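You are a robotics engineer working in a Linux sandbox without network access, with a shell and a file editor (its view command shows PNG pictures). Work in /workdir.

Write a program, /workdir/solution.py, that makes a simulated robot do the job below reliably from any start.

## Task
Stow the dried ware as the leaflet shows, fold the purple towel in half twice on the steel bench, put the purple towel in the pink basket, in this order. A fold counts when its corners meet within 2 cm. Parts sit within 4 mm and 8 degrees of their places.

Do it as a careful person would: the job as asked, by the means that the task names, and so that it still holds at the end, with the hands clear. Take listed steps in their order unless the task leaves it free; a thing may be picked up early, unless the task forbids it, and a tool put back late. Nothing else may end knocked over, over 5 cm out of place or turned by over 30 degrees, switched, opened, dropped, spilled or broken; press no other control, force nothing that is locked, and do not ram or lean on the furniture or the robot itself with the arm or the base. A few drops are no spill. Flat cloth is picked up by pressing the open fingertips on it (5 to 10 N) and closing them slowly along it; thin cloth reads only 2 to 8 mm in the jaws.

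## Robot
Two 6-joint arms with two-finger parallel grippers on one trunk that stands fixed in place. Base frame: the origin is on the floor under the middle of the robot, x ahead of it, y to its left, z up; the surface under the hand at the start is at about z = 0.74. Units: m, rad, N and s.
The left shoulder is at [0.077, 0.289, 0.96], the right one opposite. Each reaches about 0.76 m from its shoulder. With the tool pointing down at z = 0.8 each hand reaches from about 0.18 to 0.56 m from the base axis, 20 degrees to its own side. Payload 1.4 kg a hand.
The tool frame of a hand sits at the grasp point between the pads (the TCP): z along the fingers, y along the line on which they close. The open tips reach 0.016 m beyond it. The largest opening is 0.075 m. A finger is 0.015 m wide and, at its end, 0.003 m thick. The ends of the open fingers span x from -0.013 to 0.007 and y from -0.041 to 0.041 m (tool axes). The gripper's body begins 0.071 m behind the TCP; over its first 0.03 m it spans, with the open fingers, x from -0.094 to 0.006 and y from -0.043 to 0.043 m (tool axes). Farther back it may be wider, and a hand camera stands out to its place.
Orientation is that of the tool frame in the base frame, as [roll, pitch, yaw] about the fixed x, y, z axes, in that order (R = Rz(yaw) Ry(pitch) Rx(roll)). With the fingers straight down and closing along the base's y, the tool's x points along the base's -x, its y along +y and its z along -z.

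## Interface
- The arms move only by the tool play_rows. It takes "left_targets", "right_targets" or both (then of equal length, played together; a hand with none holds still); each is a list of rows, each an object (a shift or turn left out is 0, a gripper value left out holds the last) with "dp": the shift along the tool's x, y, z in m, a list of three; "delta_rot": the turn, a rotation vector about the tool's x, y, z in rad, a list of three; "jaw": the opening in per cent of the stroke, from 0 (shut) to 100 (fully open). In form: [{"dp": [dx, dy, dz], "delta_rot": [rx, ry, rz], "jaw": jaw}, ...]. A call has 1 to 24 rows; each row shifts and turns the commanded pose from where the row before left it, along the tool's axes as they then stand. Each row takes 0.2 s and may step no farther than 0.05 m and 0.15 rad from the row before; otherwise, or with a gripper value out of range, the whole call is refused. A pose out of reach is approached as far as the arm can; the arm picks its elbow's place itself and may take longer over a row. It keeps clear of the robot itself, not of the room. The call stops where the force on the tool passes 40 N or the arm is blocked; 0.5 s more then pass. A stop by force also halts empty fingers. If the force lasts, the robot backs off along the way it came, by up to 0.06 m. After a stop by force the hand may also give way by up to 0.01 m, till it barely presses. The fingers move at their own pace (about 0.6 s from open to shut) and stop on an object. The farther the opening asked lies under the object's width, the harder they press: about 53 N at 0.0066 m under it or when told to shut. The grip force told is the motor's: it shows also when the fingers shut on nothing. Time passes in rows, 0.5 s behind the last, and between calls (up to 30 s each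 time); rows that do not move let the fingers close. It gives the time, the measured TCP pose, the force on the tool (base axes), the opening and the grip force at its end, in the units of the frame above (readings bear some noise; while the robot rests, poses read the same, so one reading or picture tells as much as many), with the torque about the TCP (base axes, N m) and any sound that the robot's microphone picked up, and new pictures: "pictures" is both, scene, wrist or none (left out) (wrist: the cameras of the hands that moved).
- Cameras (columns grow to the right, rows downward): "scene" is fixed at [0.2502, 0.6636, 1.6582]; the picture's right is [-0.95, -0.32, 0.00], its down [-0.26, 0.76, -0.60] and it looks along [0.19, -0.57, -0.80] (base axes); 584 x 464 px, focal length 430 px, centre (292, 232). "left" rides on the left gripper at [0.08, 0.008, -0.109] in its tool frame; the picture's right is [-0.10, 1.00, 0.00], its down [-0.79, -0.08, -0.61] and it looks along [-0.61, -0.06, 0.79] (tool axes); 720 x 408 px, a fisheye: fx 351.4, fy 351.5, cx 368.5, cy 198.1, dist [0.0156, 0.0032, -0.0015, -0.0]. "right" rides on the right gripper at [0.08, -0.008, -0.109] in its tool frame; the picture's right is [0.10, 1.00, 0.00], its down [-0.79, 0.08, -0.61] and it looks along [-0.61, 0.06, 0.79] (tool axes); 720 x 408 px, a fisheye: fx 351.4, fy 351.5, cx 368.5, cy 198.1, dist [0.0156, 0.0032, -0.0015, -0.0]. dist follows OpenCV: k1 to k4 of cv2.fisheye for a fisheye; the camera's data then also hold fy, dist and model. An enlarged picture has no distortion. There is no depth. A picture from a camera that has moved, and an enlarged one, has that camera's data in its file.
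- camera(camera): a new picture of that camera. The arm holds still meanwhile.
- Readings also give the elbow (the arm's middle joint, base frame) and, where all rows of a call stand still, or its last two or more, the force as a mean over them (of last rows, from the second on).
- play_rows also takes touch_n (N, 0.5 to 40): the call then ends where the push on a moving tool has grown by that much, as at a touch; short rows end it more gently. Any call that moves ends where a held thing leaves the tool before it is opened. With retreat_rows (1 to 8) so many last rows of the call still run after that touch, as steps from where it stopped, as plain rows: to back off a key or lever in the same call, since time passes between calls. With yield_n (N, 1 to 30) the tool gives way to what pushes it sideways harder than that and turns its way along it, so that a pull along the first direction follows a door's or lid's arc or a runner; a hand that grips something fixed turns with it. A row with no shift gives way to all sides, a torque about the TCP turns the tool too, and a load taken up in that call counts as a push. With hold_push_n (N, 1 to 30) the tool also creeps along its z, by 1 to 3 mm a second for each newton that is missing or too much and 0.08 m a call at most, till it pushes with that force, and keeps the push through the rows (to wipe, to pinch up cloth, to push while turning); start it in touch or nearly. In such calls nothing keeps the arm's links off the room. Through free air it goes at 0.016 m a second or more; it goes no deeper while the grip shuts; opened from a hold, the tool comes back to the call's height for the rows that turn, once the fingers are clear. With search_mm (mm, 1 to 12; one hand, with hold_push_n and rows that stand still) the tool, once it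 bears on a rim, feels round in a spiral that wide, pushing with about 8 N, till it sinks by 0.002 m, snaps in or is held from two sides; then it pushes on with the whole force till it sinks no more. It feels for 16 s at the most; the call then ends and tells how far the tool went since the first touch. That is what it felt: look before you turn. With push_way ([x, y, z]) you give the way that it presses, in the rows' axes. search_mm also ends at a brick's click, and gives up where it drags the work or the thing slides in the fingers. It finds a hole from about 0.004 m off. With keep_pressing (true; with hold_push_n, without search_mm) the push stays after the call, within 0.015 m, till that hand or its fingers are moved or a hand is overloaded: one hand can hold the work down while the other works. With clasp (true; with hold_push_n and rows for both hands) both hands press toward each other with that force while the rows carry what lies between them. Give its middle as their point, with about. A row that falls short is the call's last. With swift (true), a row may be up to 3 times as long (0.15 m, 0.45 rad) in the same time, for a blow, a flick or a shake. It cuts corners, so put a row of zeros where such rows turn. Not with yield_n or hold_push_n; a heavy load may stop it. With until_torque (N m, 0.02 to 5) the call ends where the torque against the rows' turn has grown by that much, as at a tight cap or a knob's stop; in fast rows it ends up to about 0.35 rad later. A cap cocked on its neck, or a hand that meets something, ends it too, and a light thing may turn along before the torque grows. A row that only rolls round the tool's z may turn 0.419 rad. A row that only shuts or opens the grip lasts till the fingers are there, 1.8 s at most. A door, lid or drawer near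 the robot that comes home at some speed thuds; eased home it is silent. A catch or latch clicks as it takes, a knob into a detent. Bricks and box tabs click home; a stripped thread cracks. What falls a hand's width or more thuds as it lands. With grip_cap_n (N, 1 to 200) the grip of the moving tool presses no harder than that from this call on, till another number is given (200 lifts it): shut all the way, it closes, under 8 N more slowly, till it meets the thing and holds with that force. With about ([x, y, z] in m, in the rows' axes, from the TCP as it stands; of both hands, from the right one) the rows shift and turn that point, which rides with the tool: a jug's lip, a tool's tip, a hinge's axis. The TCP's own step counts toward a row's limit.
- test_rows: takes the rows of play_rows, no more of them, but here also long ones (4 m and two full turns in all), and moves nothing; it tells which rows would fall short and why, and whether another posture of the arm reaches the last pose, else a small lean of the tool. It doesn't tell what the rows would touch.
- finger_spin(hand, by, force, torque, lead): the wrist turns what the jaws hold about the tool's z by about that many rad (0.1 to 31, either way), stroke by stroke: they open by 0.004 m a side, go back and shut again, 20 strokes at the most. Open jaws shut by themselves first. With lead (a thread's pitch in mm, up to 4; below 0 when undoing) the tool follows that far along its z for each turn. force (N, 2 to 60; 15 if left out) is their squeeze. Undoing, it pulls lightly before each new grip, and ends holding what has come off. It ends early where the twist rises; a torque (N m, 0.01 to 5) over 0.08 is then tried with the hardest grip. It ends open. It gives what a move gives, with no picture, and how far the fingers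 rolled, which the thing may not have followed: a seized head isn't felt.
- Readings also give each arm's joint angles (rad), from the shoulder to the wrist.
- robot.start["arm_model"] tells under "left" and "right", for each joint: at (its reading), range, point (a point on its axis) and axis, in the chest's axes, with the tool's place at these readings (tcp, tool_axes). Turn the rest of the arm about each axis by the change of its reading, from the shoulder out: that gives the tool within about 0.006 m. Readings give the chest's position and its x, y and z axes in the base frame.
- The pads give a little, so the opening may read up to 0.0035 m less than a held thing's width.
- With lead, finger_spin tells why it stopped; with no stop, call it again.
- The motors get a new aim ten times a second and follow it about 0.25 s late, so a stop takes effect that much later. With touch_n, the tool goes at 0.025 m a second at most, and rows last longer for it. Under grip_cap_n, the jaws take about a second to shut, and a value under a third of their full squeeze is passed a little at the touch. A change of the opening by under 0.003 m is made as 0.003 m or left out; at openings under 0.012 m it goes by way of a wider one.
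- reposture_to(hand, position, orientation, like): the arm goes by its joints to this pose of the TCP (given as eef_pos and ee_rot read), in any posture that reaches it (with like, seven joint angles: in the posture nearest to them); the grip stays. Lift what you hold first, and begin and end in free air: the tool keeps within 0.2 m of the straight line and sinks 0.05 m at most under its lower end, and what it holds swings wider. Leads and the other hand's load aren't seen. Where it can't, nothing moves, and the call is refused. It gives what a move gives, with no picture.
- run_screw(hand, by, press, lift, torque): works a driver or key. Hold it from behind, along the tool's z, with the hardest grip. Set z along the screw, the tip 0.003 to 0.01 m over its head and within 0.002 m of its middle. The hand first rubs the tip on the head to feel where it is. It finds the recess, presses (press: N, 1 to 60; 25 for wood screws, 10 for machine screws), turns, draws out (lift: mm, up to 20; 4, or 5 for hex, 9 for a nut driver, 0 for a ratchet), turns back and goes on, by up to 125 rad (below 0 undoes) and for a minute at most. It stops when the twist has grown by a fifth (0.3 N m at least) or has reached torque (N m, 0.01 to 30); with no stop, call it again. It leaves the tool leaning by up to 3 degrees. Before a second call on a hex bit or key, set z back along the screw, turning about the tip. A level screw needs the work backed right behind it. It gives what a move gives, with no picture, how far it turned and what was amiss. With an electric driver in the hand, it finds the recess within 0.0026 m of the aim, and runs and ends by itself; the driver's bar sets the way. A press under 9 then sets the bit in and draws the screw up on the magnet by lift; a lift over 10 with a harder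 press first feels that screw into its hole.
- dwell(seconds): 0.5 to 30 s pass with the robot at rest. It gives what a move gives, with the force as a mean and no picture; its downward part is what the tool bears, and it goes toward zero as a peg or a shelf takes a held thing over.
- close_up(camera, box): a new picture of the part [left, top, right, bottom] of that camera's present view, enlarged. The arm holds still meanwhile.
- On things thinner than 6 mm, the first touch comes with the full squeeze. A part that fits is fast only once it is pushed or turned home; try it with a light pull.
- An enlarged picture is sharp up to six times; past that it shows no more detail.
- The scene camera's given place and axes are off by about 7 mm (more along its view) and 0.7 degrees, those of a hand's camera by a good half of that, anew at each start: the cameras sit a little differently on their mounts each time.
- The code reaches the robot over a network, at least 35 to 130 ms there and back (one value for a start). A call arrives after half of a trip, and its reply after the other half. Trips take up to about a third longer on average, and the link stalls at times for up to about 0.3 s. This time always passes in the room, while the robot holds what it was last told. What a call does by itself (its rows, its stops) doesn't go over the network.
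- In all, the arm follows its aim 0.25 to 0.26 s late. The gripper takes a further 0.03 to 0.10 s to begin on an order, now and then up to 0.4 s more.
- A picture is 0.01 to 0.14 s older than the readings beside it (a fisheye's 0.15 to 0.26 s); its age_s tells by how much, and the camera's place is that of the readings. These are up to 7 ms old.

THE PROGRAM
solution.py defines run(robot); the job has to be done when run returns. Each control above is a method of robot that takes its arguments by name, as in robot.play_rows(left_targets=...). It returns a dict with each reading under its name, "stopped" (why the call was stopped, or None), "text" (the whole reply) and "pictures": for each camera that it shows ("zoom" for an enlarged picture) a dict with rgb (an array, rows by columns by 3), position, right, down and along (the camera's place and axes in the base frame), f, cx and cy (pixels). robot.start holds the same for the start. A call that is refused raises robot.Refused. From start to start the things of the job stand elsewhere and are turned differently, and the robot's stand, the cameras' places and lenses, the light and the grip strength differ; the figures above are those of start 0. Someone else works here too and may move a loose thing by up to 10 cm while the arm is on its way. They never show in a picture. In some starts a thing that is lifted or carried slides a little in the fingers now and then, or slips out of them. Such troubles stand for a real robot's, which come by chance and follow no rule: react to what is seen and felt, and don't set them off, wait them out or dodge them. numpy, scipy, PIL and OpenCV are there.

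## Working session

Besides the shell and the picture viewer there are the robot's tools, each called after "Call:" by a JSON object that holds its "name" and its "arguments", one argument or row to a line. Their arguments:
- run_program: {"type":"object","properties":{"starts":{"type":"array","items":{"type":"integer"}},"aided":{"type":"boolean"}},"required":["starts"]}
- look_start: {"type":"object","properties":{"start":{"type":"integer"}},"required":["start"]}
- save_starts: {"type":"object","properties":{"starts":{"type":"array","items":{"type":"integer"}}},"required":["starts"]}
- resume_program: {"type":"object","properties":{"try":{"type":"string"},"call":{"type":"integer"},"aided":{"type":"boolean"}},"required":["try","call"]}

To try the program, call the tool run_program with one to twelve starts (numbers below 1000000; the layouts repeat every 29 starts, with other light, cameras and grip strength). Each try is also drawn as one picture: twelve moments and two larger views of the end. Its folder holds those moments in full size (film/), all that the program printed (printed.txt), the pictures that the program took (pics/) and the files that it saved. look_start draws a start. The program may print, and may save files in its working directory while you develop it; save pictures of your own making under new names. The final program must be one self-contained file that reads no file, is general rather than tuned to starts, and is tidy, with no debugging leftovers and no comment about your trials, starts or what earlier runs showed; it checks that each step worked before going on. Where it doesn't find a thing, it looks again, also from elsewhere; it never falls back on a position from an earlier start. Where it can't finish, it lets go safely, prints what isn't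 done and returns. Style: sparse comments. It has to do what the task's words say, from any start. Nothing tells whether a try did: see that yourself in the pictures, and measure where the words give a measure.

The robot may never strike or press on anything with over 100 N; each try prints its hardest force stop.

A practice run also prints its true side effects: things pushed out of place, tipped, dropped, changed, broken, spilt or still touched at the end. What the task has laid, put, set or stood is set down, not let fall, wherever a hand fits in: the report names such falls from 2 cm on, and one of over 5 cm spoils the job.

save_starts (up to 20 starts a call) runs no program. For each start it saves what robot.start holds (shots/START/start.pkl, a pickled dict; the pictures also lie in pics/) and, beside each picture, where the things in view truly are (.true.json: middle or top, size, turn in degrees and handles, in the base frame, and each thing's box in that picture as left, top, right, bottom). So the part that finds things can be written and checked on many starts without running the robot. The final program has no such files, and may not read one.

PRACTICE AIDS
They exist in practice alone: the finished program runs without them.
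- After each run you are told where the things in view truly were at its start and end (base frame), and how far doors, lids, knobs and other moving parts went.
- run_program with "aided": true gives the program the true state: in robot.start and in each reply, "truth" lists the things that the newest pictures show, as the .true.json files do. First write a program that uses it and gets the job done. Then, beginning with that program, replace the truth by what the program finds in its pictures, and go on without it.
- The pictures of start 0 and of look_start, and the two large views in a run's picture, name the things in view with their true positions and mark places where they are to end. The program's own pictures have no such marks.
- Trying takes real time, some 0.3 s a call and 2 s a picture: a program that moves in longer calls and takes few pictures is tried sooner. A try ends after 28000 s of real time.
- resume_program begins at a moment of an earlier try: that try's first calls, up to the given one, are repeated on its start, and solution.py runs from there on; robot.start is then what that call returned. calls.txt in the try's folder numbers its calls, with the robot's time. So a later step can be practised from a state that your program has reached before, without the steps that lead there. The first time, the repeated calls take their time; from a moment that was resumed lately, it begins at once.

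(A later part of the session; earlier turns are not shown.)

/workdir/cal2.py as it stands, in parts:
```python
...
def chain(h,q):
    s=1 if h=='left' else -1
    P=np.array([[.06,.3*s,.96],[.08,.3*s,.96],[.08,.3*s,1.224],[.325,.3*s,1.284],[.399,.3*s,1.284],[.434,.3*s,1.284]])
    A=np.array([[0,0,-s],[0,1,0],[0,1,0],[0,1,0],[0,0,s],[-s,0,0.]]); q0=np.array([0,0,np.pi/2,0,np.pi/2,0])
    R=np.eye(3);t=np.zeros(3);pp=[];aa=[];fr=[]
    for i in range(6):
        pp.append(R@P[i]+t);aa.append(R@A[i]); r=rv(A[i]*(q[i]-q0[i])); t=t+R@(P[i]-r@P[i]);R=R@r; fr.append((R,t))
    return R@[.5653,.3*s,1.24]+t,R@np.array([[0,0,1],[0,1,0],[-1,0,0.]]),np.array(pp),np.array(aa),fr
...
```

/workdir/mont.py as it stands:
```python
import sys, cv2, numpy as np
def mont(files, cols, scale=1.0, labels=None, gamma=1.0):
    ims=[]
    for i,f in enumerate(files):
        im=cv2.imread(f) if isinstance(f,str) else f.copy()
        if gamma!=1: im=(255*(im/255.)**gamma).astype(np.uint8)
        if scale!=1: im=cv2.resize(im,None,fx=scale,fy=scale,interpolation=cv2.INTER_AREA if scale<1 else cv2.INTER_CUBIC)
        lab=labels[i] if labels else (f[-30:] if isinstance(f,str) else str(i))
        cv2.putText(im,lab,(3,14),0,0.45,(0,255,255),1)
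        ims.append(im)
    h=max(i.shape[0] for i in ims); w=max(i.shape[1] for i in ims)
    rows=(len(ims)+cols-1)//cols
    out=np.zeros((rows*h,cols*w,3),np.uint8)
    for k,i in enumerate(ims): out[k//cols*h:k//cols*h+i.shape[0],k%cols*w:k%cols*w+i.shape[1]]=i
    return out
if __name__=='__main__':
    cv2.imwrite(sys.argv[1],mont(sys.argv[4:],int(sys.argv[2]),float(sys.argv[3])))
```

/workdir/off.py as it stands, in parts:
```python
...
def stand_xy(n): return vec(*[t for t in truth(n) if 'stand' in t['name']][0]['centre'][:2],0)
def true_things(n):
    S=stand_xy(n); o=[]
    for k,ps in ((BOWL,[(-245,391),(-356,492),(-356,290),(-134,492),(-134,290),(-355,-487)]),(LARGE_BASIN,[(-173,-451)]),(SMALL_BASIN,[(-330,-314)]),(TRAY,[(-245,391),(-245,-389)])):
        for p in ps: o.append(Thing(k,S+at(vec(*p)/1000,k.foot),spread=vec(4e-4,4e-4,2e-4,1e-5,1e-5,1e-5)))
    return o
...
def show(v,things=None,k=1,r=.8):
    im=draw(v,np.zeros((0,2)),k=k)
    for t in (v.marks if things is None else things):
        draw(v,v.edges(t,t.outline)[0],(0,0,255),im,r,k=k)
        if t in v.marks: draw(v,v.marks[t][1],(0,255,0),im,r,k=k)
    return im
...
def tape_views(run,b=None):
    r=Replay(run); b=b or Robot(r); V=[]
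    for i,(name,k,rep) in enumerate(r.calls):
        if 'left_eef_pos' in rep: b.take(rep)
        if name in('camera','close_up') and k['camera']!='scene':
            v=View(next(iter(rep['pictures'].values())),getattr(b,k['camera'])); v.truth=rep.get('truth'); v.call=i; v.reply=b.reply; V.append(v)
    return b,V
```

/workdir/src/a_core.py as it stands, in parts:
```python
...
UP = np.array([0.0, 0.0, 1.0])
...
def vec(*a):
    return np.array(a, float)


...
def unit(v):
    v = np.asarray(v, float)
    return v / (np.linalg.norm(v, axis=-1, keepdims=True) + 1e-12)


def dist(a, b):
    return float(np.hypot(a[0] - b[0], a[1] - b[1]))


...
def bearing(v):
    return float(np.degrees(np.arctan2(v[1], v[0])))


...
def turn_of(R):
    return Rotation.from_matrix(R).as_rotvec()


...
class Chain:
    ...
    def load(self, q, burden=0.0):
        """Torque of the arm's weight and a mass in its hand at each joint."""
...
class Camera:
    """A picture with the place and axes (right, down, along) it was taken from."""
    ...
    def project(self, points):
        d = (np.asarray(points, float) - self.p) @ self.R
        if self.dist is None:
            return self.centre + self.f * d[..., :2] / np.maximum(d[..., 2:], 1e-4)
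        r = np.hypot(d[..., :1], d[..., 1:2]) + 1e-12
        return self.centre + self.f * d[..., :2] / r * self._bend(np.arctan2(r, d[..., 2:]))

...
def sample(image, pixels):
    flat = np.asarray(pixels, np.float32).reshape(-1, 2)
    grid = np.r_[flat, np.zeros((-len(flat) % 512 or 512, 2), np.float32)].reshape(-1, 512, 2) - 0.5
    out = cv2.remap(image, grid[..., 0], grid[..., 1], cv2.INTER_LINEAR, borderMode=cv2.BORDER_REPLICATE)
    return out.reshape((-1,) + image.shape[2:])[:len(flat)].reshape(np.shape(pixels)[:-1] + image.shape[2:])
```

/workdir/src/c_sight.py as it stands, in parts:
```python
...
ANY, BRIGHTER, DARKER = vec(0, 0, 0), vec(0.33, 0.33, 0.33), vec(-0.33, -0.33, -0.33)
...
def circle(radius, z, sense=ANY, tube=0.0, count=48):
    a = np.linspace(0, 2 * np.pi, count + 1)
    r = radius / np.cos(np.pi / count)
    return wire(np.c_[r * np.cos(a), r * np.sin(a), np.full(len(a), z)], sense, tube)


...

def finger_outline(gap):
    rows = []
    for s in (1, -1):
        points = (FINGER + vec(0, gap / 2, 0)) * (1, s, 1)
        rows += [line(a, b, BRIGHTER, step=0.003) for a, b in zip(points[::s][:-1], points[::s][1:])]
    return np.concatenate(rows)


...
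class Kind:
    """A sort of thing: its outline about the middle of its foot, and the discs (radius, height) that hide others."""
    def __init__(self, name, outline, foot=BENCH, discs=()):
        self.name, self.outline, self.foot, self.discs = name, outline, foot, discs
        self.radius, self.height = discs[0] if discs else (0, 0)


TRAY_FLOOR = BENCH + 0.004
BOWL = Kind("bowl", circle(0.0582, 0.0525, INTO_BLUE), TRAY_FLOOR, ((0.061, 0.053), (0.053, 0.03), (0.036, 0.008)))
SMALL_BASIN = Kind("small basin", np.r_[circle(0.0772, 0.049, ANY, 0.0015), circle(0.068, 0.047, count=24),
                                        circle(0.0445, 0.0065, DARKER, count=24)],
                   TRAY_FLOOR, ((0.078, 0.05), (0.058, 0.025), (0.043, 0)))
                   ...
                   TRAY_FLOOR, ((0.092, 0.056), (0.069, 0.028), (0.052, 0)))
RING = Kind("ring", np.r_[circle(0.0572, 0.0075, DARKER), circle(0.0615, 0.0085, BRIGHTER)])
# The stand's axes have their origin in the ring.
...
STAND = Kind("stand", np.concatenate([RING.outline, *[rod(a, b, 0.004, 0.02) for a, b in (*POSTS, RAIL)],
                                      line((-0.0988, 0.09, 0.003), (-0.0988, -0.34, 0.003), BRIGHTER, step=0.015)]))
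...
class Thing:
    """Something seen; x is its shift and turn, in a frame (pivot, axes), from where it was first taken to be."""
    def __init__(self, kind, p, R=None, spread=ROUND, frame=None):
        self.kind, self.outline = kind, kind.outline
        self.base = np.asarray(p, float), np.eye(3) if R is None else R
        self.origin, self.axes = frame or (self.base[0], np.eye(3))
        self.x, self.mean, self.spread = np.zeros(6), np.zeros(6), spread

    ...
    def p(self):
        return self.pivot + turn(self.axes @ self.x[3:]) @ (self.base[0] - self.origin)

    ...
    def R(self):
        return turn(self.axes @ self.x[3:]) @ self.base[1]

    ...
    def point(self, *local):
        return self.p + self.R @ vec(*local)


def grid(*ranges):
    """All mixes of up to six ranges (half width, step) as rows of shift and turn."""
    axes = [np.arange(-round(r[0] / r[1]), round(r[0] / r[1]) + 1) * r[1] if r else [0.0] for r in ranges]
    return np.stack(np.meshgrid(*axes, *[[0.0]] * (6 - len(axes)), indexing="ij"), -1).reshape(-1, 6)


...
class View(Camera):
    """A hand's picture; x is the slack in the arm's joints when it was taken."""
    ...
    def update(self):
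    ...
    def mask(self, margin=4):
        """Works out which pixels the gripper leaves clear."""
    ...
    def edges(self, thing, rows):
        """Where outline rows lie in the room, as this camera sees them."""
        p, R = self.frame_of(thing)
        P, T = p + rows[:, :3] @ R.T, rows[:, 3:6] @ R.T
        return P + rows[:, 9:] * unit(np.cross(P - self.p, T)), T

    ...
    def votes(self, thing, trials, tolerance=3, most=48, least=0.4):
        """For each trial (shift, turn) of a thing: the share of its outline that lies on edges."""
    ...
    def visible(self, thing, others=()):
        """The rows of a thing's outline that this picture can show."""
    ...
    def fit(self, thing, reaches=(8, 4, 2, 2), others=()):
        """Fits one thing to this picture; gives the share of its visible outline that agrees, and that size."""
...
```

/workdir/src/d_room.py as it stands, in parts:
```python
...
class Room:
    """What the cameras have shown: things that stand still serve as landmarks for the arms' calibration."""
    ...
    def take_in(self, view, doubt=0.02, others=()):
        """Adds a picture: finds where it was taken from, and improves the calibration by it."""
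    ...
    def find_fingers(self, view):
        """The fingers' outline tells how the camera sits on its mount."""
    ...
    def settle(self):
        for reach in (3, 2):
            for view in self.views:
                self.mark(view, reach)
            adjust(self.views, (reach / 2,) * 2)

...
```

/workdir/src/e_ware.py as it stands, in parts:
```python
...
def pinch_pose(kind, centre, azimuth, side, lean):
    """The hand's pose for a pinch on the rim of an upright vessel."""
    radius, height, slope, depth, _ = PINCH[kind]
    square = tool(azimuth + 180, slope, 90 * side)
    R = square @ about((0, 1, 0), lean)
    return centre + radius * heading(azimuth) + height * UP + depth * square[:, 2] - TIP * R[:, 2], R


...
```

View /workdir/v/m.png

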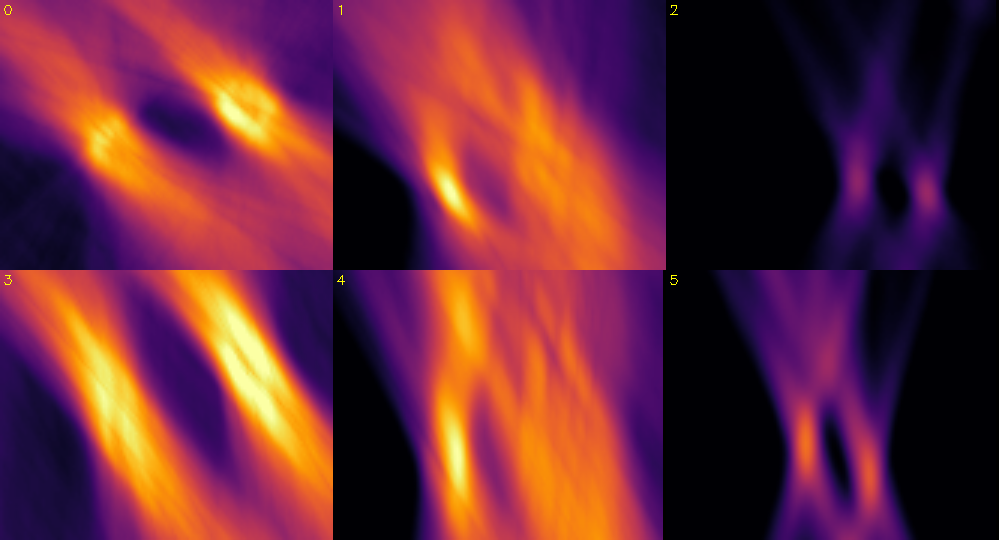

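View /workdir/v/a.png

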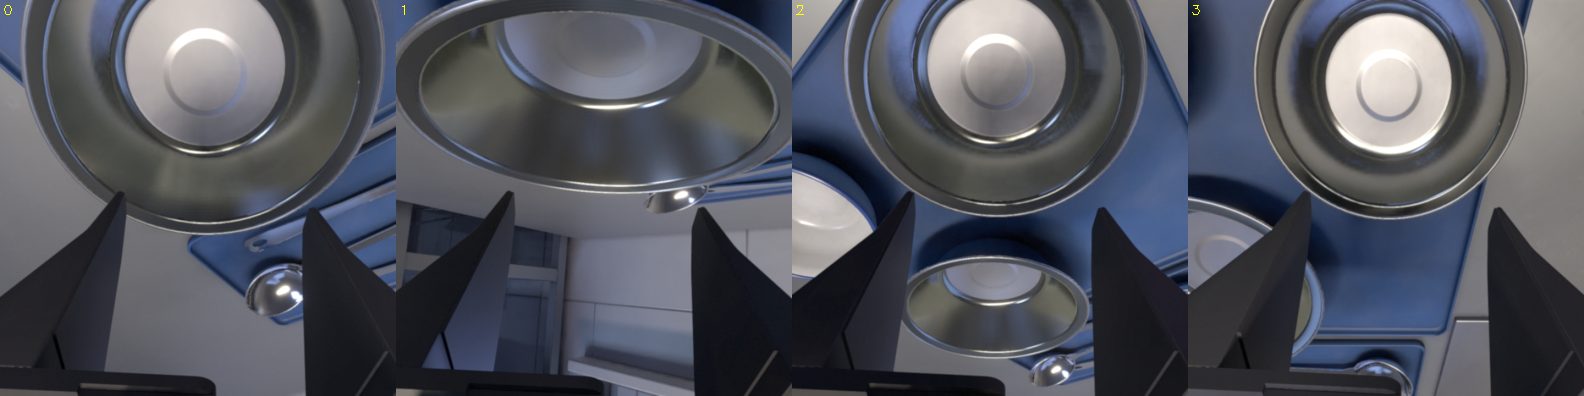

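```bash
cd /workdir && python3 - <<'E'
s=open('src/c_sight.py').read()
a=s.index('SMALL_BASIN = Kind('); b=s.index('RING = Kind(')
s=s[:a]+'''SMALL_BASIN = Kind("small basin", basin_outline(0.0777, 0.0493, 0.0439), TRAY_FLOOR, ((0.079, 0.05), (0.058, 0.025), (0.043, 0)))
LARGE_BASIN = Kind("large basin", basin_outline(0.0916, 0.0546, 0.0513), TRAY_FLOOR, ((0.093, 0.056), (0.069, 0.028), (0.052, 0)))
'''+s[b:]
s=s.replace('''def finger_outline(gap):''','''def basin_outline(radius, height, floor):
    """Both sides of the rim's bead, the flange's inner edge and the floor."""
    return np.r_[circle(radius, height, BRIGHTER, -0.0012), circle(radius, height, DARKER, 0.0012, 24),
                 circle(radius - 0.0098, height - 0.002, count=24), circle(floor, 0.0014, DARKER)]


def finger_outline(gap):''')
open('src/c_sight.py','w').write(s)
E
cat > t10.py <<'E'
from off import *
from t9 import cal
log=lambda *a:None
out=[]
for run,s in (('010_start0',0),('010_start7',7),('010_start1',1),('011_start0',0),('011_start7',7)):
    b,V=tape_views(run); room=Room(b); S=stand_xy(s); room.fixed=999
    room.things=true_things(s)+[Thing(STAND,S+(0,.1245,.74),spread=vec(5e-4,5e-4,5e-4,1e-5,1e-5,1e-5))]
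    for i,v in enumerate(V[:24]):
        v.update()
        if i<10: room.find_fingers(v)
        v.arm.burden=.15*(.002<v.gap<.01); v.load=v.arm.chain.load(v.q,v.arm.burden); v.update(); v.mask()
        T={k:[t for t in v.truth if n in t['name']] for k,n in ((LARGE_BASIN,'large nest'),(SMALL_BASIN,'small nest'))}
        for k,t in T.items():
            if t: room.things=[x for x in room.things if x.kind is not k or dist(x.p,t[0]['centre'])<.002]
        room.take_in(v,.1 if i<6 else .02); v.maps={}
    room.settle()
    for i,v in enumerate(V[:24]):
        for k,n in ((LARGE_BASIN,'large nest'),(SMALL_BASIN,'small nest')):
            for t in v.truth:
                if n in t['name'] and np.linalg.norm(v.p-t['centre'])<.45:
                    v.marks={}; out.append((run,i,k.name,t,v.data,v.p,v.R,v.hand,v.gap,v.room))
pickle.dump(out,open('basin_cases.pkl','wb')); print(len(out))
E
time python3 t10.py
cat > t11.py <<'E'
from off import *
import sys
def mk(data,p,R,hand,gap,room):
    v=View.__new__(View); Camera.__init__(v,data,p,R); v.zoom=1.;v.grain=1.;v.image=cv2.GaussianBlur(v.rgb.astype(np.float32),(0,0),.7); v.maps={}; v.marks={}; v.hand=hand; v.gap=gap; v.room=room; return v
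ims=[]
for run,i,name,t,*a in pickle.load(open('basin_cases.pkl','rb')):
    v=mk(*a); k=LARGE_BASIN if 'large' in name else SMALL_BASIN; h=t['size'][2]/2; c=vec(*t['centre']); p,R=v.hand
    if .006<v.gap<.01 and dist(c,p)<.1 and abs(c[2]+h-p[2])<.02 and (name[0]=='s' or i<15):
        az=bearing(p-c); best=min(((np.linalg.norm(turn_of(pinch_pose(k,np.zeros(3),az,sd,0)[1].T@R)),sd) for sd in (1,-1)))
        p0,R0=pinch_pose(k,np.zeros(3),0,best[1],0); off=R0.T@(-p0)
        th=Thing(k,p+R@off,R@R0.T,vec(.0015,.001,.0015,.06,.06,.02),(p+.01*R[:,2],R))
        tr=grid(None,None,None,(.12,.02),(.12,.02)); th.x=tr[v.votes(th,tr,3).argmax()]; sh=v.fit(th,(5,3,2,2))
        print(run,i,name[0],'HELD %.2f %.2f'%sh,((th.point(0,0,h)-c)*1e3).round(1),'tilt %.1f'%np.degrees(np.arccos(th.R[2,2])),t['tilt'],(th.x[:3]*1e3).round(1),np.degrees(th.x[3:]).round(1))
        if len(ims)<40: ims.append(show(v,[th],k=1.5,r=.7)[:470,200:700])
    elif t['tilt']<2 and not .006<v.gap<.01 and i>9:
        th=Thing(k,c-h*UP+(.002,.002,0)); sh=v.fit(th,(6,4,2,2))
        if sh[1]>.3: print(run,i,name[0],'rest %.2f %.2f'%sh,((th.point(0,0,h)-c)*1e3).round(1))
cv2.imwrite('v/m.png',mont(ims[1::6][:6],3,1))
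E
python3 t11.py
```

```text
141
010_start0 10 l rest 0.88 0.63 [ 0.2 -0.1  0.1]
010_start0 11 l HELD 0.76 0.52 [-3.9 -1.2  0.3] tilt 2.7 3 [-0.6  0.4 -0.8] [ 1.6  1.9 -0.8]
010_start0 12 l HELD 0.43 0.51 [ 1.1 -1.5 -0.4] tilt 2.1 0 [-0.4 -0.2  0.3] [ 2.   0.8 -0.5]
010_start0 13 l HELD 0.40 0.53 [ 0.3 -6.4  0.7] tilt 1.0 0 [-0.2 -0.2 -0.5] [ 2.9  2.6 -0.4]
010_start0 14 l HELD 0.38 0.53 [-0.4 -5.6  0.7] tilt 1.2 0 [-0.1 -0.2 -1.3] [ 2.9  2.5 -0.3]
010_start0 15 l rest 0.53 0.56 [-0.1  0.5  0.3]
010_start0 16 l rest 0.66 0.65 [-1.   1.2  0.2]
010_start0 17 s rest 0.86 0.66 [ 0.1 -0.2  0. ]
010_start0 18 s HELD 0.78 0.56 [-1.8 -0.4  0.2] tilt 1.9 3 [-0.8  0.8 -0.4] [ 1.3  1.2 -0.8]
010_start0 19 s HELD 0.40 0.56 [ 1.9 -1.7 -0.3] tilt 2.0 0 [-0.4  0.1  0.7] [ 2.2  0.5 -0.4]
010_start0 20 s HELD 0.43 0.55 [ 0.8 -0.8 -0.4] tilt 1.5 0 [-0.9  0.6  0.4] [ 2.3  0.8 -0.9]
010_start0 21 s HELD 0.48 0.55 [ 0.5 -1.6 -0.7] tilt 1.5 0 [-0.9  0.8  0.1] [ 2.8  1.8 -1. ]
010_start0 22 l rest 0.47 0.53 [3.9 1.3 0.2]
010_start0 22 s rest 0.57 0.58 [ 0.5  1.7 -0.4]
010_start0 23 l rest 0.48 0.67 [ 1.5  1.4 -0.1]
010_start0 23 s rest 0.63 0.69 [ 0.7  0.9 -0.3]
010_start7 10 l rest 0.83 0.60 [ 0.2  0.6 -0. ]
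010_start7 11 l HELD 0.84 0.51 [-3.2 -1.3  1.3] tilt 2.4 3 [-1.   0.7 -0.3] [ 1.5  0.4 -1.1]
010_start7 12 l HELD 0.51 0.51 [-1.3 -2.3  1.1] tilt 1.7 1 [-0.4 -0.1 -0.4] [ 2.   0.3 -0.4]
010_start7 13 l HELD 0.44 0.51 [-1.4 -0.6  1.3] tilt 1.7 2 [-0.5 -0.  -0.3] [ 2.   0.2 -0.5]
010_start7 14 l HELD 0.46 0.51 [-2.3 -3.4  1.3] tilt 1.3 2 [ 0.2 -0.3 -0.7] [1.7 1.6 0. ]
010_start7 15 l rest 0.46 0.57 [ 0.1  2.1 -0.2]
010_start7 16 l rest 0.62 0.68 [ 0.5  0.5 -0.1]
010_start7 17 s rest 0.82 0.65 [-0.2  0.7 -0.1]
010_start7 18 s HELD 0.80 0.52 [-1.6 -0.5 -0.4] tilt 3.0 4 [-1.   0.6 -0.7] [ 2.4  0.8 -0.9]
010_start7 19 s HELD 0.35 0.53 [-0.6 -2.4 -1.1] tilt 2.7 2 [-0.  -0.2 -0.7] [ 2.4  1.6 -0.2]
010_start7 20 s HELD 0.45 0.53 [-0.8 -2.1 -0.6] tilt 2.3 2 [ 0.  -0.5 -0.7] [ 2.1  1.2 -0.1]
010_start7 21 s HELD 0.38 0.53 [-0.5 -1.3 -1.1] tilt 2.5 2 [ 0.1 -0.4 -0.6] [ 2.2  1.3 -0. ]
010_start7 22 l rest 0.38 0.53 [ 0.3  1.3 -0.2]
010_start7 22 s rest 0.34 0.58 [2.5 2.4 0.2]
010_start7 23 s rest 0.61 0.67 [-1.   1.4  0. ]
010_start1 10 l rest 0.86 0.60 [ 0.5 -0.   0.1]
010_start1 11 l HELD 0.92 0.52 [-2.1 -1.7  0.5] tilt 2.8 3 [-1.1  1.1 -1.4] [ 1.3  2.1 -1.4]
010_start1 12 l HELD 0.53 0.51 [ 3.  -1.   1.2] tilt 1.6 0 [-0.6  0.1  0.4] [ 1.8  2.  -0.8]
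010_start1 13 l HELD 0.30 0.51 [ 3.6 -2.3  0.6] tilt 2.6 1 [ 0.3 -0.5 -0.5] [ 1.3 -0.5  0.3]
010_start1 14 l HELD 0.37 0.51 [ 2.4 -1.9 -4.6] tilt 2.5 1 [-0.3 -0.   0.6] [ 0.  -0.3 -0.3]
010_start1 15 l rest 0.58 0.54 [1.8 0.  0. ]
010_start1 16 l rest 0.54 0.65 [1.7 2.1 0.1]
010_start1 17 s rest 0.94 0.65 [-0.1 -0.2  0.2]
010_start1 18 s HELD 0.70 0.55 [-2.1 -1.1  0.8] tilt 1.3 2 [-1.   0.6 -0.1] [ 1.2  0.2 -0.9]
010_start1 19 s HELD 0.42 0.55 [ 1.2 -1.9 -0.7] tilt 1.3 1 [-0.9  0.4 -0.5] [ 1.2 -0.5 -0.8]
010_start1 20 s HELD 0.37 0.55 [ 0.5 -0.8  0. ] tilt 1.4 1 [-1.   0.3  0.2] [ 1.7 -0.3 -0.9]
010_start1 21 s HELD 0.46 0.54 [ 0.6 -0.8 -1. ] tilt 2.1 2 [-1.1  0.5  0.1] [ 1.6 -0.3 -0.9]
010_start1 22 l rest 0.34 0.53 [ 1.1  1.2 -0.3]
010_start1 22 s rest 0.51 0.57 [0.5 0.8 0.4]
010_start1 23 l rest 0.53 0.67 [-0.4  1.5 -0.2]
011_start0 10 l rest 0.86 0.64 [-0.3  0.3  0.2]
011_start0 11 l HELD 0.73 0.52 [-4.3 -1.6  1.2] tilt 3.1 4 [-0.6  0.1 -0.8] [ 1.6  1.9 -0.8]
011_start0 12 l HELD 0.29 0.52 [ 0.2 -2.9 -1.3] tilt 0.7 5 [ 0.1 -0.2  1. ] [ 2.4  1.7 -0.1]
011_start0 13 l HELD 0.41 0.52 [-1.5 -4.  -3.4] tilt 4.0 1 [-0.   0.1  0.3] [ 2.1  2.4 -0.3]
011_start0 14 l rest 0.57 0.65 [ 1.1  0.9 -0.3]
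011_start7 10 l rest 0.81 0.60 [-0.3  1.2  0.3]
011_start7 11 l HELD 0.86 0.51 [-3.3 -0.2  1.4] tilt 2.8 4 [-1.3  0.8 -0.3] [ 1.3  0.8 -1.5]
011_start7 12 l HELD 0.47 0.51 [-3.7 -3.8  2. ] tilt 2.5 3 [-0.4  0.2 -0.6] [ 1.3  1.5 -0.6]
011_start7 13 l HELD 0.35 0.51 [-3.  -0.6  1. ] tilt 0.7 3 [-0.9  0.2  0.6] [ 1.6 -0.5 -0.9]
real	0m40.742s
user	0m39.785s
sys	0m1.084s
```

View /workdir/v/m.png

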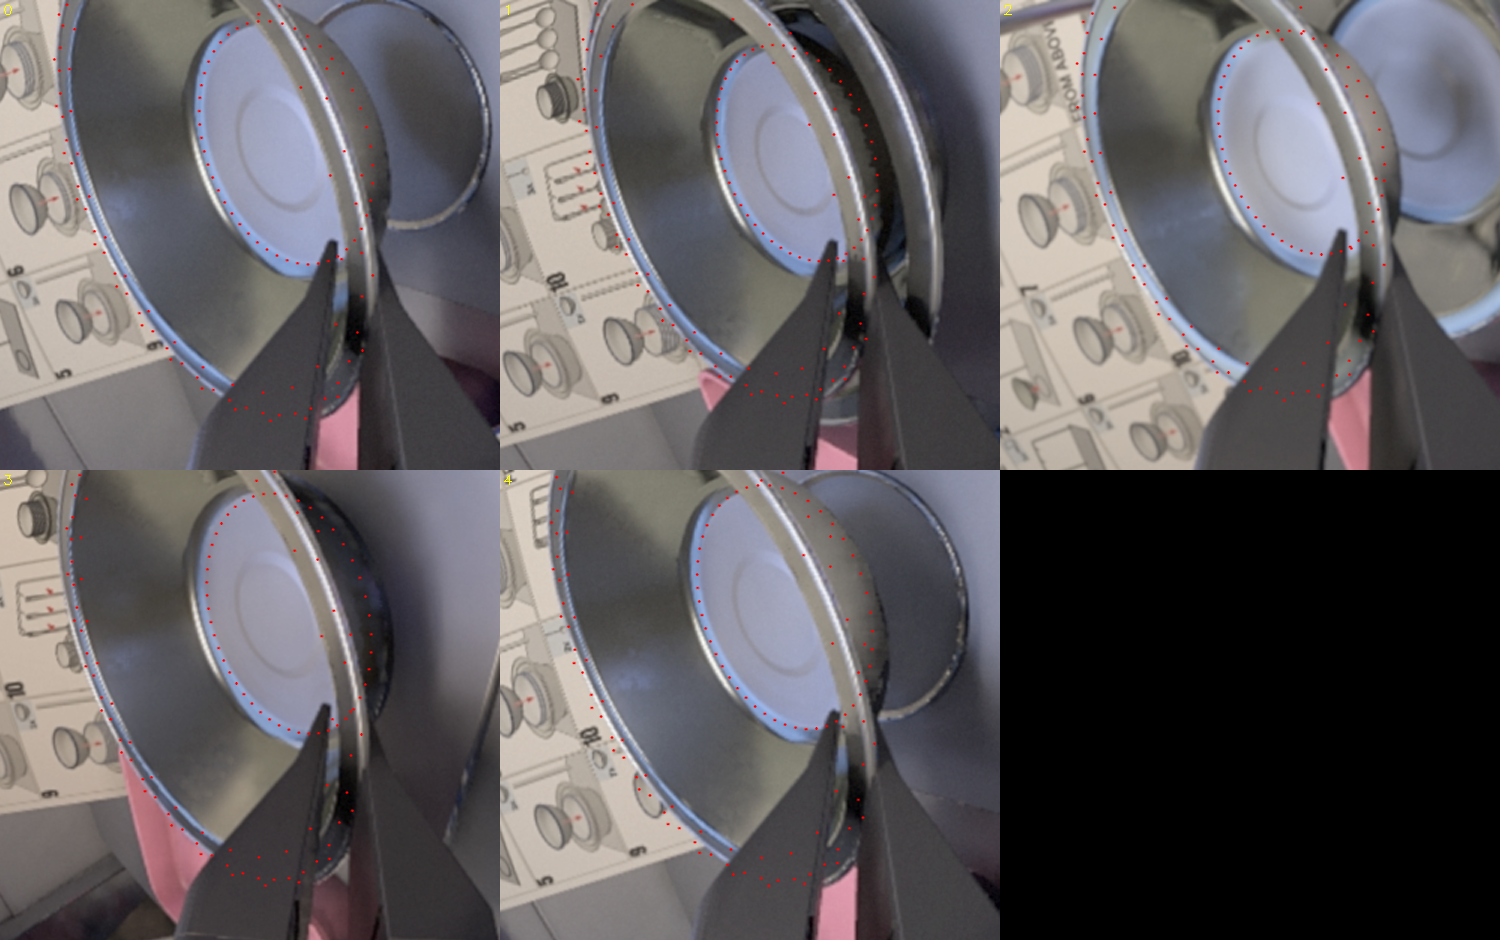

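```bash
cd /workdir && python3 - <<'E'
import cv2,numpy as np
np.set_printoptions(precision=1,suppress=True)
H=cv2.getPerspectiveTransform(np.float32([[180,66],[1299,326],[1135,825],[76,630]]),np.float32([[-98,-222.5],[-98,222.5],[98,222.5],[98,-222.5]]))
im=cv2.imread('v/a.png'); 
im=cv2.imread('runs/012_start7/pics/064_zoom.png')[30:330,20:480]; im=cv2.resize(im,None,fx=3,fy=3,interpolation=cv2.INTER_CUBIC)
A=np.array([[0,3,700],[3,0,310],[0,0,1.]])
w=cv2.warpPerspective(im,A@H,(1400,620),flags=cv2.INTER_CUBIC); g=cv2.cvtColor(w,cv2.COLOR_BGR2GRAY).astype(float)
y=(np.arange(1400)-700)/3
for x in (-60,60,64,75,30):
    row=g[310+3*x-3:310+3*x+4].mean(0); print(x,[float(round(y[i],1)) for i in range(13,1386) if row[i]==row[i-4:i+5].min() and row[i]<row[i-10:i+11].max()-12])
x=(np.arange(620)-310)/3
for yy in (-200,-133,-53,124):
    row=g[:,700+3*yy-3:700+3*yy+4].mean(1); print(yy,[float(round(x[i],1)) for i in range(10,608) if row[i]==row[i-4:i+5].min() and row[i]<row[i-10:i+11].max()-12])
E
```

```text
-60 [-222.0, 54.0, 54.3, 74.0, 172.7, 173.3, 193.3, 221.3]
60 [-222.3, -174.7, -171.3, -94.3, -91.7, -13.0, 54.3, 74.3, 173.0, 193.3, 221.0]
64 [-222.3, -174.7, -171.3, -94.3, -91.7, -13.7, 58.0, 79.3, 168.0, 190.0, 221.0]
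75 [-222.3, -218.3, 26.7, 71.0, 176.7, 177.0, 221.0]
30 [-222.3, -222.0, -209.0, -172.0, -137.0, -128.7, -94.0, -57.0, -49.0, -48.7, -13.7, 23.0, 37.3, 52.0, 52.3, 72.7, 175.3, 175.7, 196.0, 211.0, 221.0, 221.3]
-200 [-97.3, 22.3, 22.7, 37.0, 44.3, 69.7, 80.3, 97.3]
-133 [-97.3, -97.0, 69.7, 80.3, 97.3]
-53 [-97.0, 70.0, 80.7, 97.3]
124 [-97.0, -91.3, -77.7, -77.3, -66.7, -60.0, -52.3, 51.0, 51.3, 59.7, 67.0, 78.0, 78.3, 92.0, 97.3]
```

```bash
cd /workdir && cat > t12.py <<'E'
from off import *
from t11b import mk
def outline(radius,height,floor,chamfer,rings):
    return np.r_[circle(radius,height,ANY,-.0012),circle(radius,height,ANY,.0012),circle(radius-.0098,height-.002),circle(floor,.0014),circle(*chamfer,count=24),*[circle(r,.0014,count=24) for r in rings]]
O={LARGE_BASIN:outline(.0916,.0546,.0513,(.057,.0054),(.0226,.0272)),SMALL_BASIN:outline(.0777,.0493,.0439,(.049,.005),(.0192,.0234))}
def energy(v,thing,rows,trials):
    if 'g' not in v.maps:
        im=np.log(v.image+15); v.maps['g']=cv2.Sobel(im,-1,1,0)*v.grain/8,cv2.Sobel(im,-1,0,1)*v.grain/8
    P,T=v.edges(thing,rows); p=thing.pivot
    R=Rotation.from_rotvec(trials[:,3:]@thing.axes.T).as_matrix().transpose(0,2,1)
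    moved=p+trials[:,None,:3]@thing.axes.T+(P-p)@R; u=v.project(moved); t=unit(v.project(moved+1e-4*T@R)-u)
    g=sample(v.maps['g'][0],u)*-t[...,1:]+sample(v.maps['g'][1],u)*t[...,:1]
    m=np.sqrt((g**2).mean(-1)); return (m/(m+C)).mean(1)
C=float(sys.argv[1]); K=float(sys.argv[2])
def polish(v,th,others=()):
    rng=np.random.default_rng(0); sig=th.spread.copy(); 
    for it in range(9):
        rows=v.visible(th,others); tr=rng.normal(size=(1200 if it==0 else 250,6))*sig; tr[0]=0
        e=energy(v,th,rows,tr); sc=K*e-.5*(((th.x+tr-th.mean)/th.spread)**2).sum(1)
        if it==0: base=np.median(e)
        k=sc.argmax(); th.x=th.x+tr[k]; sig=sig*(.4 if it==0 else .7)
    return e[k],base
ims=[];H=[];RS=[]
for run,i,name,t,*a in pickle.load(open('basin_cases.pkl','rb')):
    v=mk(*a); k=LARGE_BASIN if 'large' in name else SMALL_BASIN; h=t['size'][2]/2; c=vec(*t['centre']); p,R=v.hand; k.outline=O[k]
    if .006<v.gap<.01 and dist(c,p)<.1 and abs(c[2]+h-p[2])<.02 and (name[0]=='s' or i<15):
        az=bearing(p-c); best=min(((np.linalg.norm(turn_of(pinch_pose(k,np.zeros(3),az,sd,0)[1].T@R)),sd) for sd in (1,-1)))
        p0,R0=pinch_pose(k,np.zeros(3),0,best[1],0); off=R0.T@(-p0)
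        th=Thing(k,p+R@off,R@R0.T,vec(.0015,.0012,.0015,.04,.04,.02),(p+.01*R[:,2],R))
        sh=polish(v,th); e=(th.point(0,0,h)-c)*1e3; H.append(e)
        if len(sys.argv)>3: print(run,i,name[0],'HELD %.2f %.2f'%sh,e.round(1),'tilt %.1f'%np.degrees(np.arccos(th.R[2,2])),t['tilt'],(th.x[:3]*1e3).round(1),np.degrees(th.x[3:]).round(1))
        ims.append(show(v,[th],k=1.5,r=.7)[:470,200:700])
    elif t['tilt']<2 and not .006<v.gap<.01 and i>11 and dist(c,stand_xy(int(run[-1])))<.15:
        th=Thing(k,c-h*UP+(.002,.002,0),spread=vec(.004,.004,.0007,.01,.01,1e-5)); sh=polish(v,th); e=(th.point(0,0,h)-c)*1e3; RS.append(e)
        if len(sys.argv)>3: print(run,i,name[0],'rest %.2f %.2f'%sh,e.round(1))
print('held',np.mean(H,0),np.std(H,0),'rest',np.mean(RS,0),np.std(RS,0))
cv2.imwrite('v/m.png',mont(ims[1::6][:6],3,1))
E
sed -n '1,4p' t11.py > t11b.py; python3 t12.py .02 300; python3 t12.py .06 300;  time python3 t12.py .03 300 v
```

```text
held [-0.5006 -0.9286 -0.8251] [1.7728 1.6283 1.3228] rest [ 0.9199  1.235  -0.0938] [2.5552 1.1617 0.4819]
held [-0.3299 -1.0433 -0.9391] [1.8528 1.7984 1.4311] rest [ 0.4328  1.204  -0.1512] [1.6523 0.9781 0.4468]
010_start0 11 l HELD 0.68 0.43 [-2.8 -2.7 -0.4] tilt 2.8 3 [-1.5  0.3  0.4] [ 1.7  1.6 -1.2]
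010_start0 12 l HELD 0.65 0.45 [ 0.7  0.1 -1.5] tilt 1.0 0 [-2.   0.5  0.2] [ 1.4  1.7 -1.5]
010_start0 13 l HELD 0.62 0.44 [ 1.7 -3.1 -2.7] tilt 2.0 0 [-1.3 -0.3  0.9] [ 1.   0.8 -0.8]
010_start0 14 l HELD 0.64 0.44 [ 0.2 -2.6 -2.5] tilt 0.6 0 [-1.3  0.3 -0.3] [ 1.2  1.7 -1.4]
010_start0 15 l rest 0.67 0.53 [ 0.3  0.1 -0. ]
010_start0 16 l rest 0.67 0.49 [-0.8  1.3 -0.4]
010_start0 17 l rest nan nan [2. 2. 0.]
010_start0 18 s HELD 0.73 0.48 [-0.8 -1.  -0.5] tilt 2.5 3 [-1.8  1.6  0.1] [ 1.6  1.5 -1.3]
010_start0 19 s HELD 0.67 0.48 [ 1.3  0.  -1.8] tilt 1.0 0 [-0.2  1.   0.5] [ 1.3  0.  -2.2]
010_start0 20 s HELD 0.68 0.49 [ 0.6  0.4 -2.2] tilt 0.8 0 [-0.6  1.3  0.7] [ 1.4  0.2 -2.1]
010_start0 21 s HELD 0.69 0.50 [-0.5 -0.1 -2. ] tilt 0.3 0 [-1.   1.7 -0.6] [ 1.7  1.3 -2. ]
010_start0 22 l rest 0.61 0.55 [6.5 2.5 0. ]
010_start0 22 s rest 0.70 0.54 [-0.5  1.1 -0.4]
010_start0 23 l rest 0.63 0.52 [-1.5  1.1  0.4]
010_start0 23 s rest 0.69 0.53 [ 0.5  0.8 -0.6]
010_start7 11 l HELD 0.67 0.42 [-2.2 -1.5  1.4] tilt 2.5 3 [-1.6  0.7 -0.5] [ 1.5  0.3 -1.5]
010_start7 12 l HELD 0.58 0.42 [-0.2 -0.4 -0.8] tilt 2.0 1 [-1.7  0.1  0.5] [ 1.1 -0.  -1.1]
010_start7 13 l HELD 0.58 0.41 [-1.3  1.7 -0.1] tilt 2.1 2 [-2.2  0.9 -0.3] [ 1.3  0.6 -1.5]
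010_start7 14 l HELD 0.59 0.41 [-0.7  1.1 -0. ] tilt 1.4 2 [-1.4  0.8 -0. ] [ 1.6  0.1 -1.8]
010_start7 15 l rest 0.60 0.45 [-0.4  2.1 -0.9]
010_start7 16 l rest 0.60 0.45 [ 0.1  0.8 -0.4]
010_start7 17 l rest nan nan [2. 2. 0.]
010_start7 18 s HELD 0.70 0.46 [-0.2  0.4  0.3] tilt 3.2 4 [-0.6  1.4 -2.2] [ 2.4  0.5 -1.9]
010_start7 19 s HELD 0.61 0.44 [ 1.5  0.9 -2.8] tilt 2.7 2 [-2.5  0.9  1. ] [ 2.4  0.9 -1. ]
010_start7 20 s HELD 0.60 0.43 [ 0.8  1.3 -2.1] tilt 2.5 2 [-1.7  1.1  0.6] [ 2.5  0.1 -1.3]
010_start7 21 s HELD 0.60 0.43 [ 0.9  1.9 -2.4] tilt 2.7 2 [-1.3  0.7  0.3] [ 2.2 -0.  -1.2]
010_start7 22 l rest 0.54 0.47 [ 1.3  2.9 -0.5]
010_start7 22 s rest 0.62 0.49 [-1.   1.5  0.7]
010_start7 23 s rest 0.61 0.46 [-1.4  1.5  0.2]
010_start1 11 l HELD 0.67 0.43 [-2.6 -2.5  0.3] tilt 2.3 3 [-0.7  0.5 -0.8] [ 1.2  1.7 -1. ]
010_start1 12 l HELD 0.63 0.45 [ 2.6 -0.2 -0.3] tilt 1.2 0 [-1.3  0.5  0.5] [ 1.  2. -1.]
010_start1 13 l HELD 0.64 0.45 [ 3.5 -1.9 -0.5] tilt 0.4 1 [-1.4  0.5  0.4] [ 1.4  1.7 -0.9]
010_start1 14 l HELD 0.62 0.45 [ 2.9 -4.  -4.1] tilt 0.8 1 [-0.6  0.4  1.3] [ 1.1  2.7 -1.2]
010_start1 15 l rest 0.68 0.51 [ 0.  -2.   0.9]
010_start1 16 l rest 0.69 0.51 [ 1.1  1.5 -0.1]
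010_start1 18 s HELD 0.71 0.47 [-1.4 -0.9  0.7] tilt 1.1 2 [-1.9  0.8 -0.4] [ 1.   0.2 -0.5]
010_start1 19 s HELD 0.70 0.48 [ 0.4 -1.9 -1.2] tilt 1.1 1 [-0.6  1.4 -0.5] [ 1.4  0.3 -2.3]
010_start1 20 s HELD 0.70 0.49 [-1.6 -1.2  0.2] tilt 0.5 1 [-0.9  1.4 -1.7] [ 1.2  0.6 -1.8]
010_start1 21 s HELD 0.71 0.49 [-1.5 -0.8 -1. ] tilt 1.7 2 [-1.1  1.9 -1.3] [ 1.5  0.7 -2.4]
010_start1 22 l rest 0.59 0.51 [8.6 1.2 0.2]
010_start1 22 s rest 0.71 0.53 [-0.3  0.2  0.7]
010_start1 23 l rest 0.65 0.52 [-0.6  1.6 -0.1]
011_start0 11 l HELD 0.67 0.43 [-2.8 -3.3  0.3] tilt 3.3 4 [-1.5  0.1  0.7] [ 1.8  1.4 -1.5]
011_start0 12 l HELD 0.58 0.39 [-1.5 -5.7 -0.6] tilt 2.3 5 [-0.1 -0.9 -0.7] [ 1.6  5.  -0.2]
011_start0 13 l HELD 0.58 0.40 [-2.6 -5.3 -2.5] tilt 2.1 1 [-0.5  0.2 -0.6] [ 2.3  4.8 -0.8]
011_start0 14 l rest 0.67 0.48 [-0.3  0.2 -0.2]
011_start7 11 l HELD 0.67 0.43 [-2.2 -0.1  1.5] tilt 3.2 4 [-0.9  1.2 -0.6] [ 1.4  0.3 -2.5]
011_start7 12 l HELD 0.62 0.43 [-3.2 -0.7  0.9] tilt 2.2 3 [-2.8  0.3  0.5] [ 1.1  1.  -0.8]
011_start7 13 l HELD 0.62 0.43 [-3.3 -0.4  0.5] tilt 1.6 3 [-2.5  0.6  0.7] [ 1.4  1.  -1.2]
held [-0.4632 -1.0743 -0.8545] [1.8358 1.8867 1.3743] rest [ 0.8232  1.172  -0.0238] [2.5223 1.0608 0.4531]/workdir/t12.py:13: RuntimeWarning: Mean of empty slice.
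  m=np.sqrt((g**2).mean(-1)); return (m/(m+C)).mean(1)
numpy/_core/_methods.py:136: RuntimeWarning: invalid value encountered in divide
  ret = um.true_divide(
/workdir/t12.py:13: RuntimeWarning: Mean of empty slice.
  m=np.sqrt((g**2).mean(-1)); return (m/(m+C)).mean(1)
numpy/_core/_methods.py:136: RuntimeWarning: invalid value encountered in divide
  ret = um.true_divide(
/workdir/t12.py:13: RuntimeWarning: Mean of empty slice.
  m=np.sqrt((g**2).mean(-1)); return (m/(m+C)).mean(1)
numpy/_core/_methods.py:136: RuntimeWarning: invalid value encountered in divide
  ret = um.true_divide(

real	0m7.024s
user	0m6.701s
sys	0m0.620s
```

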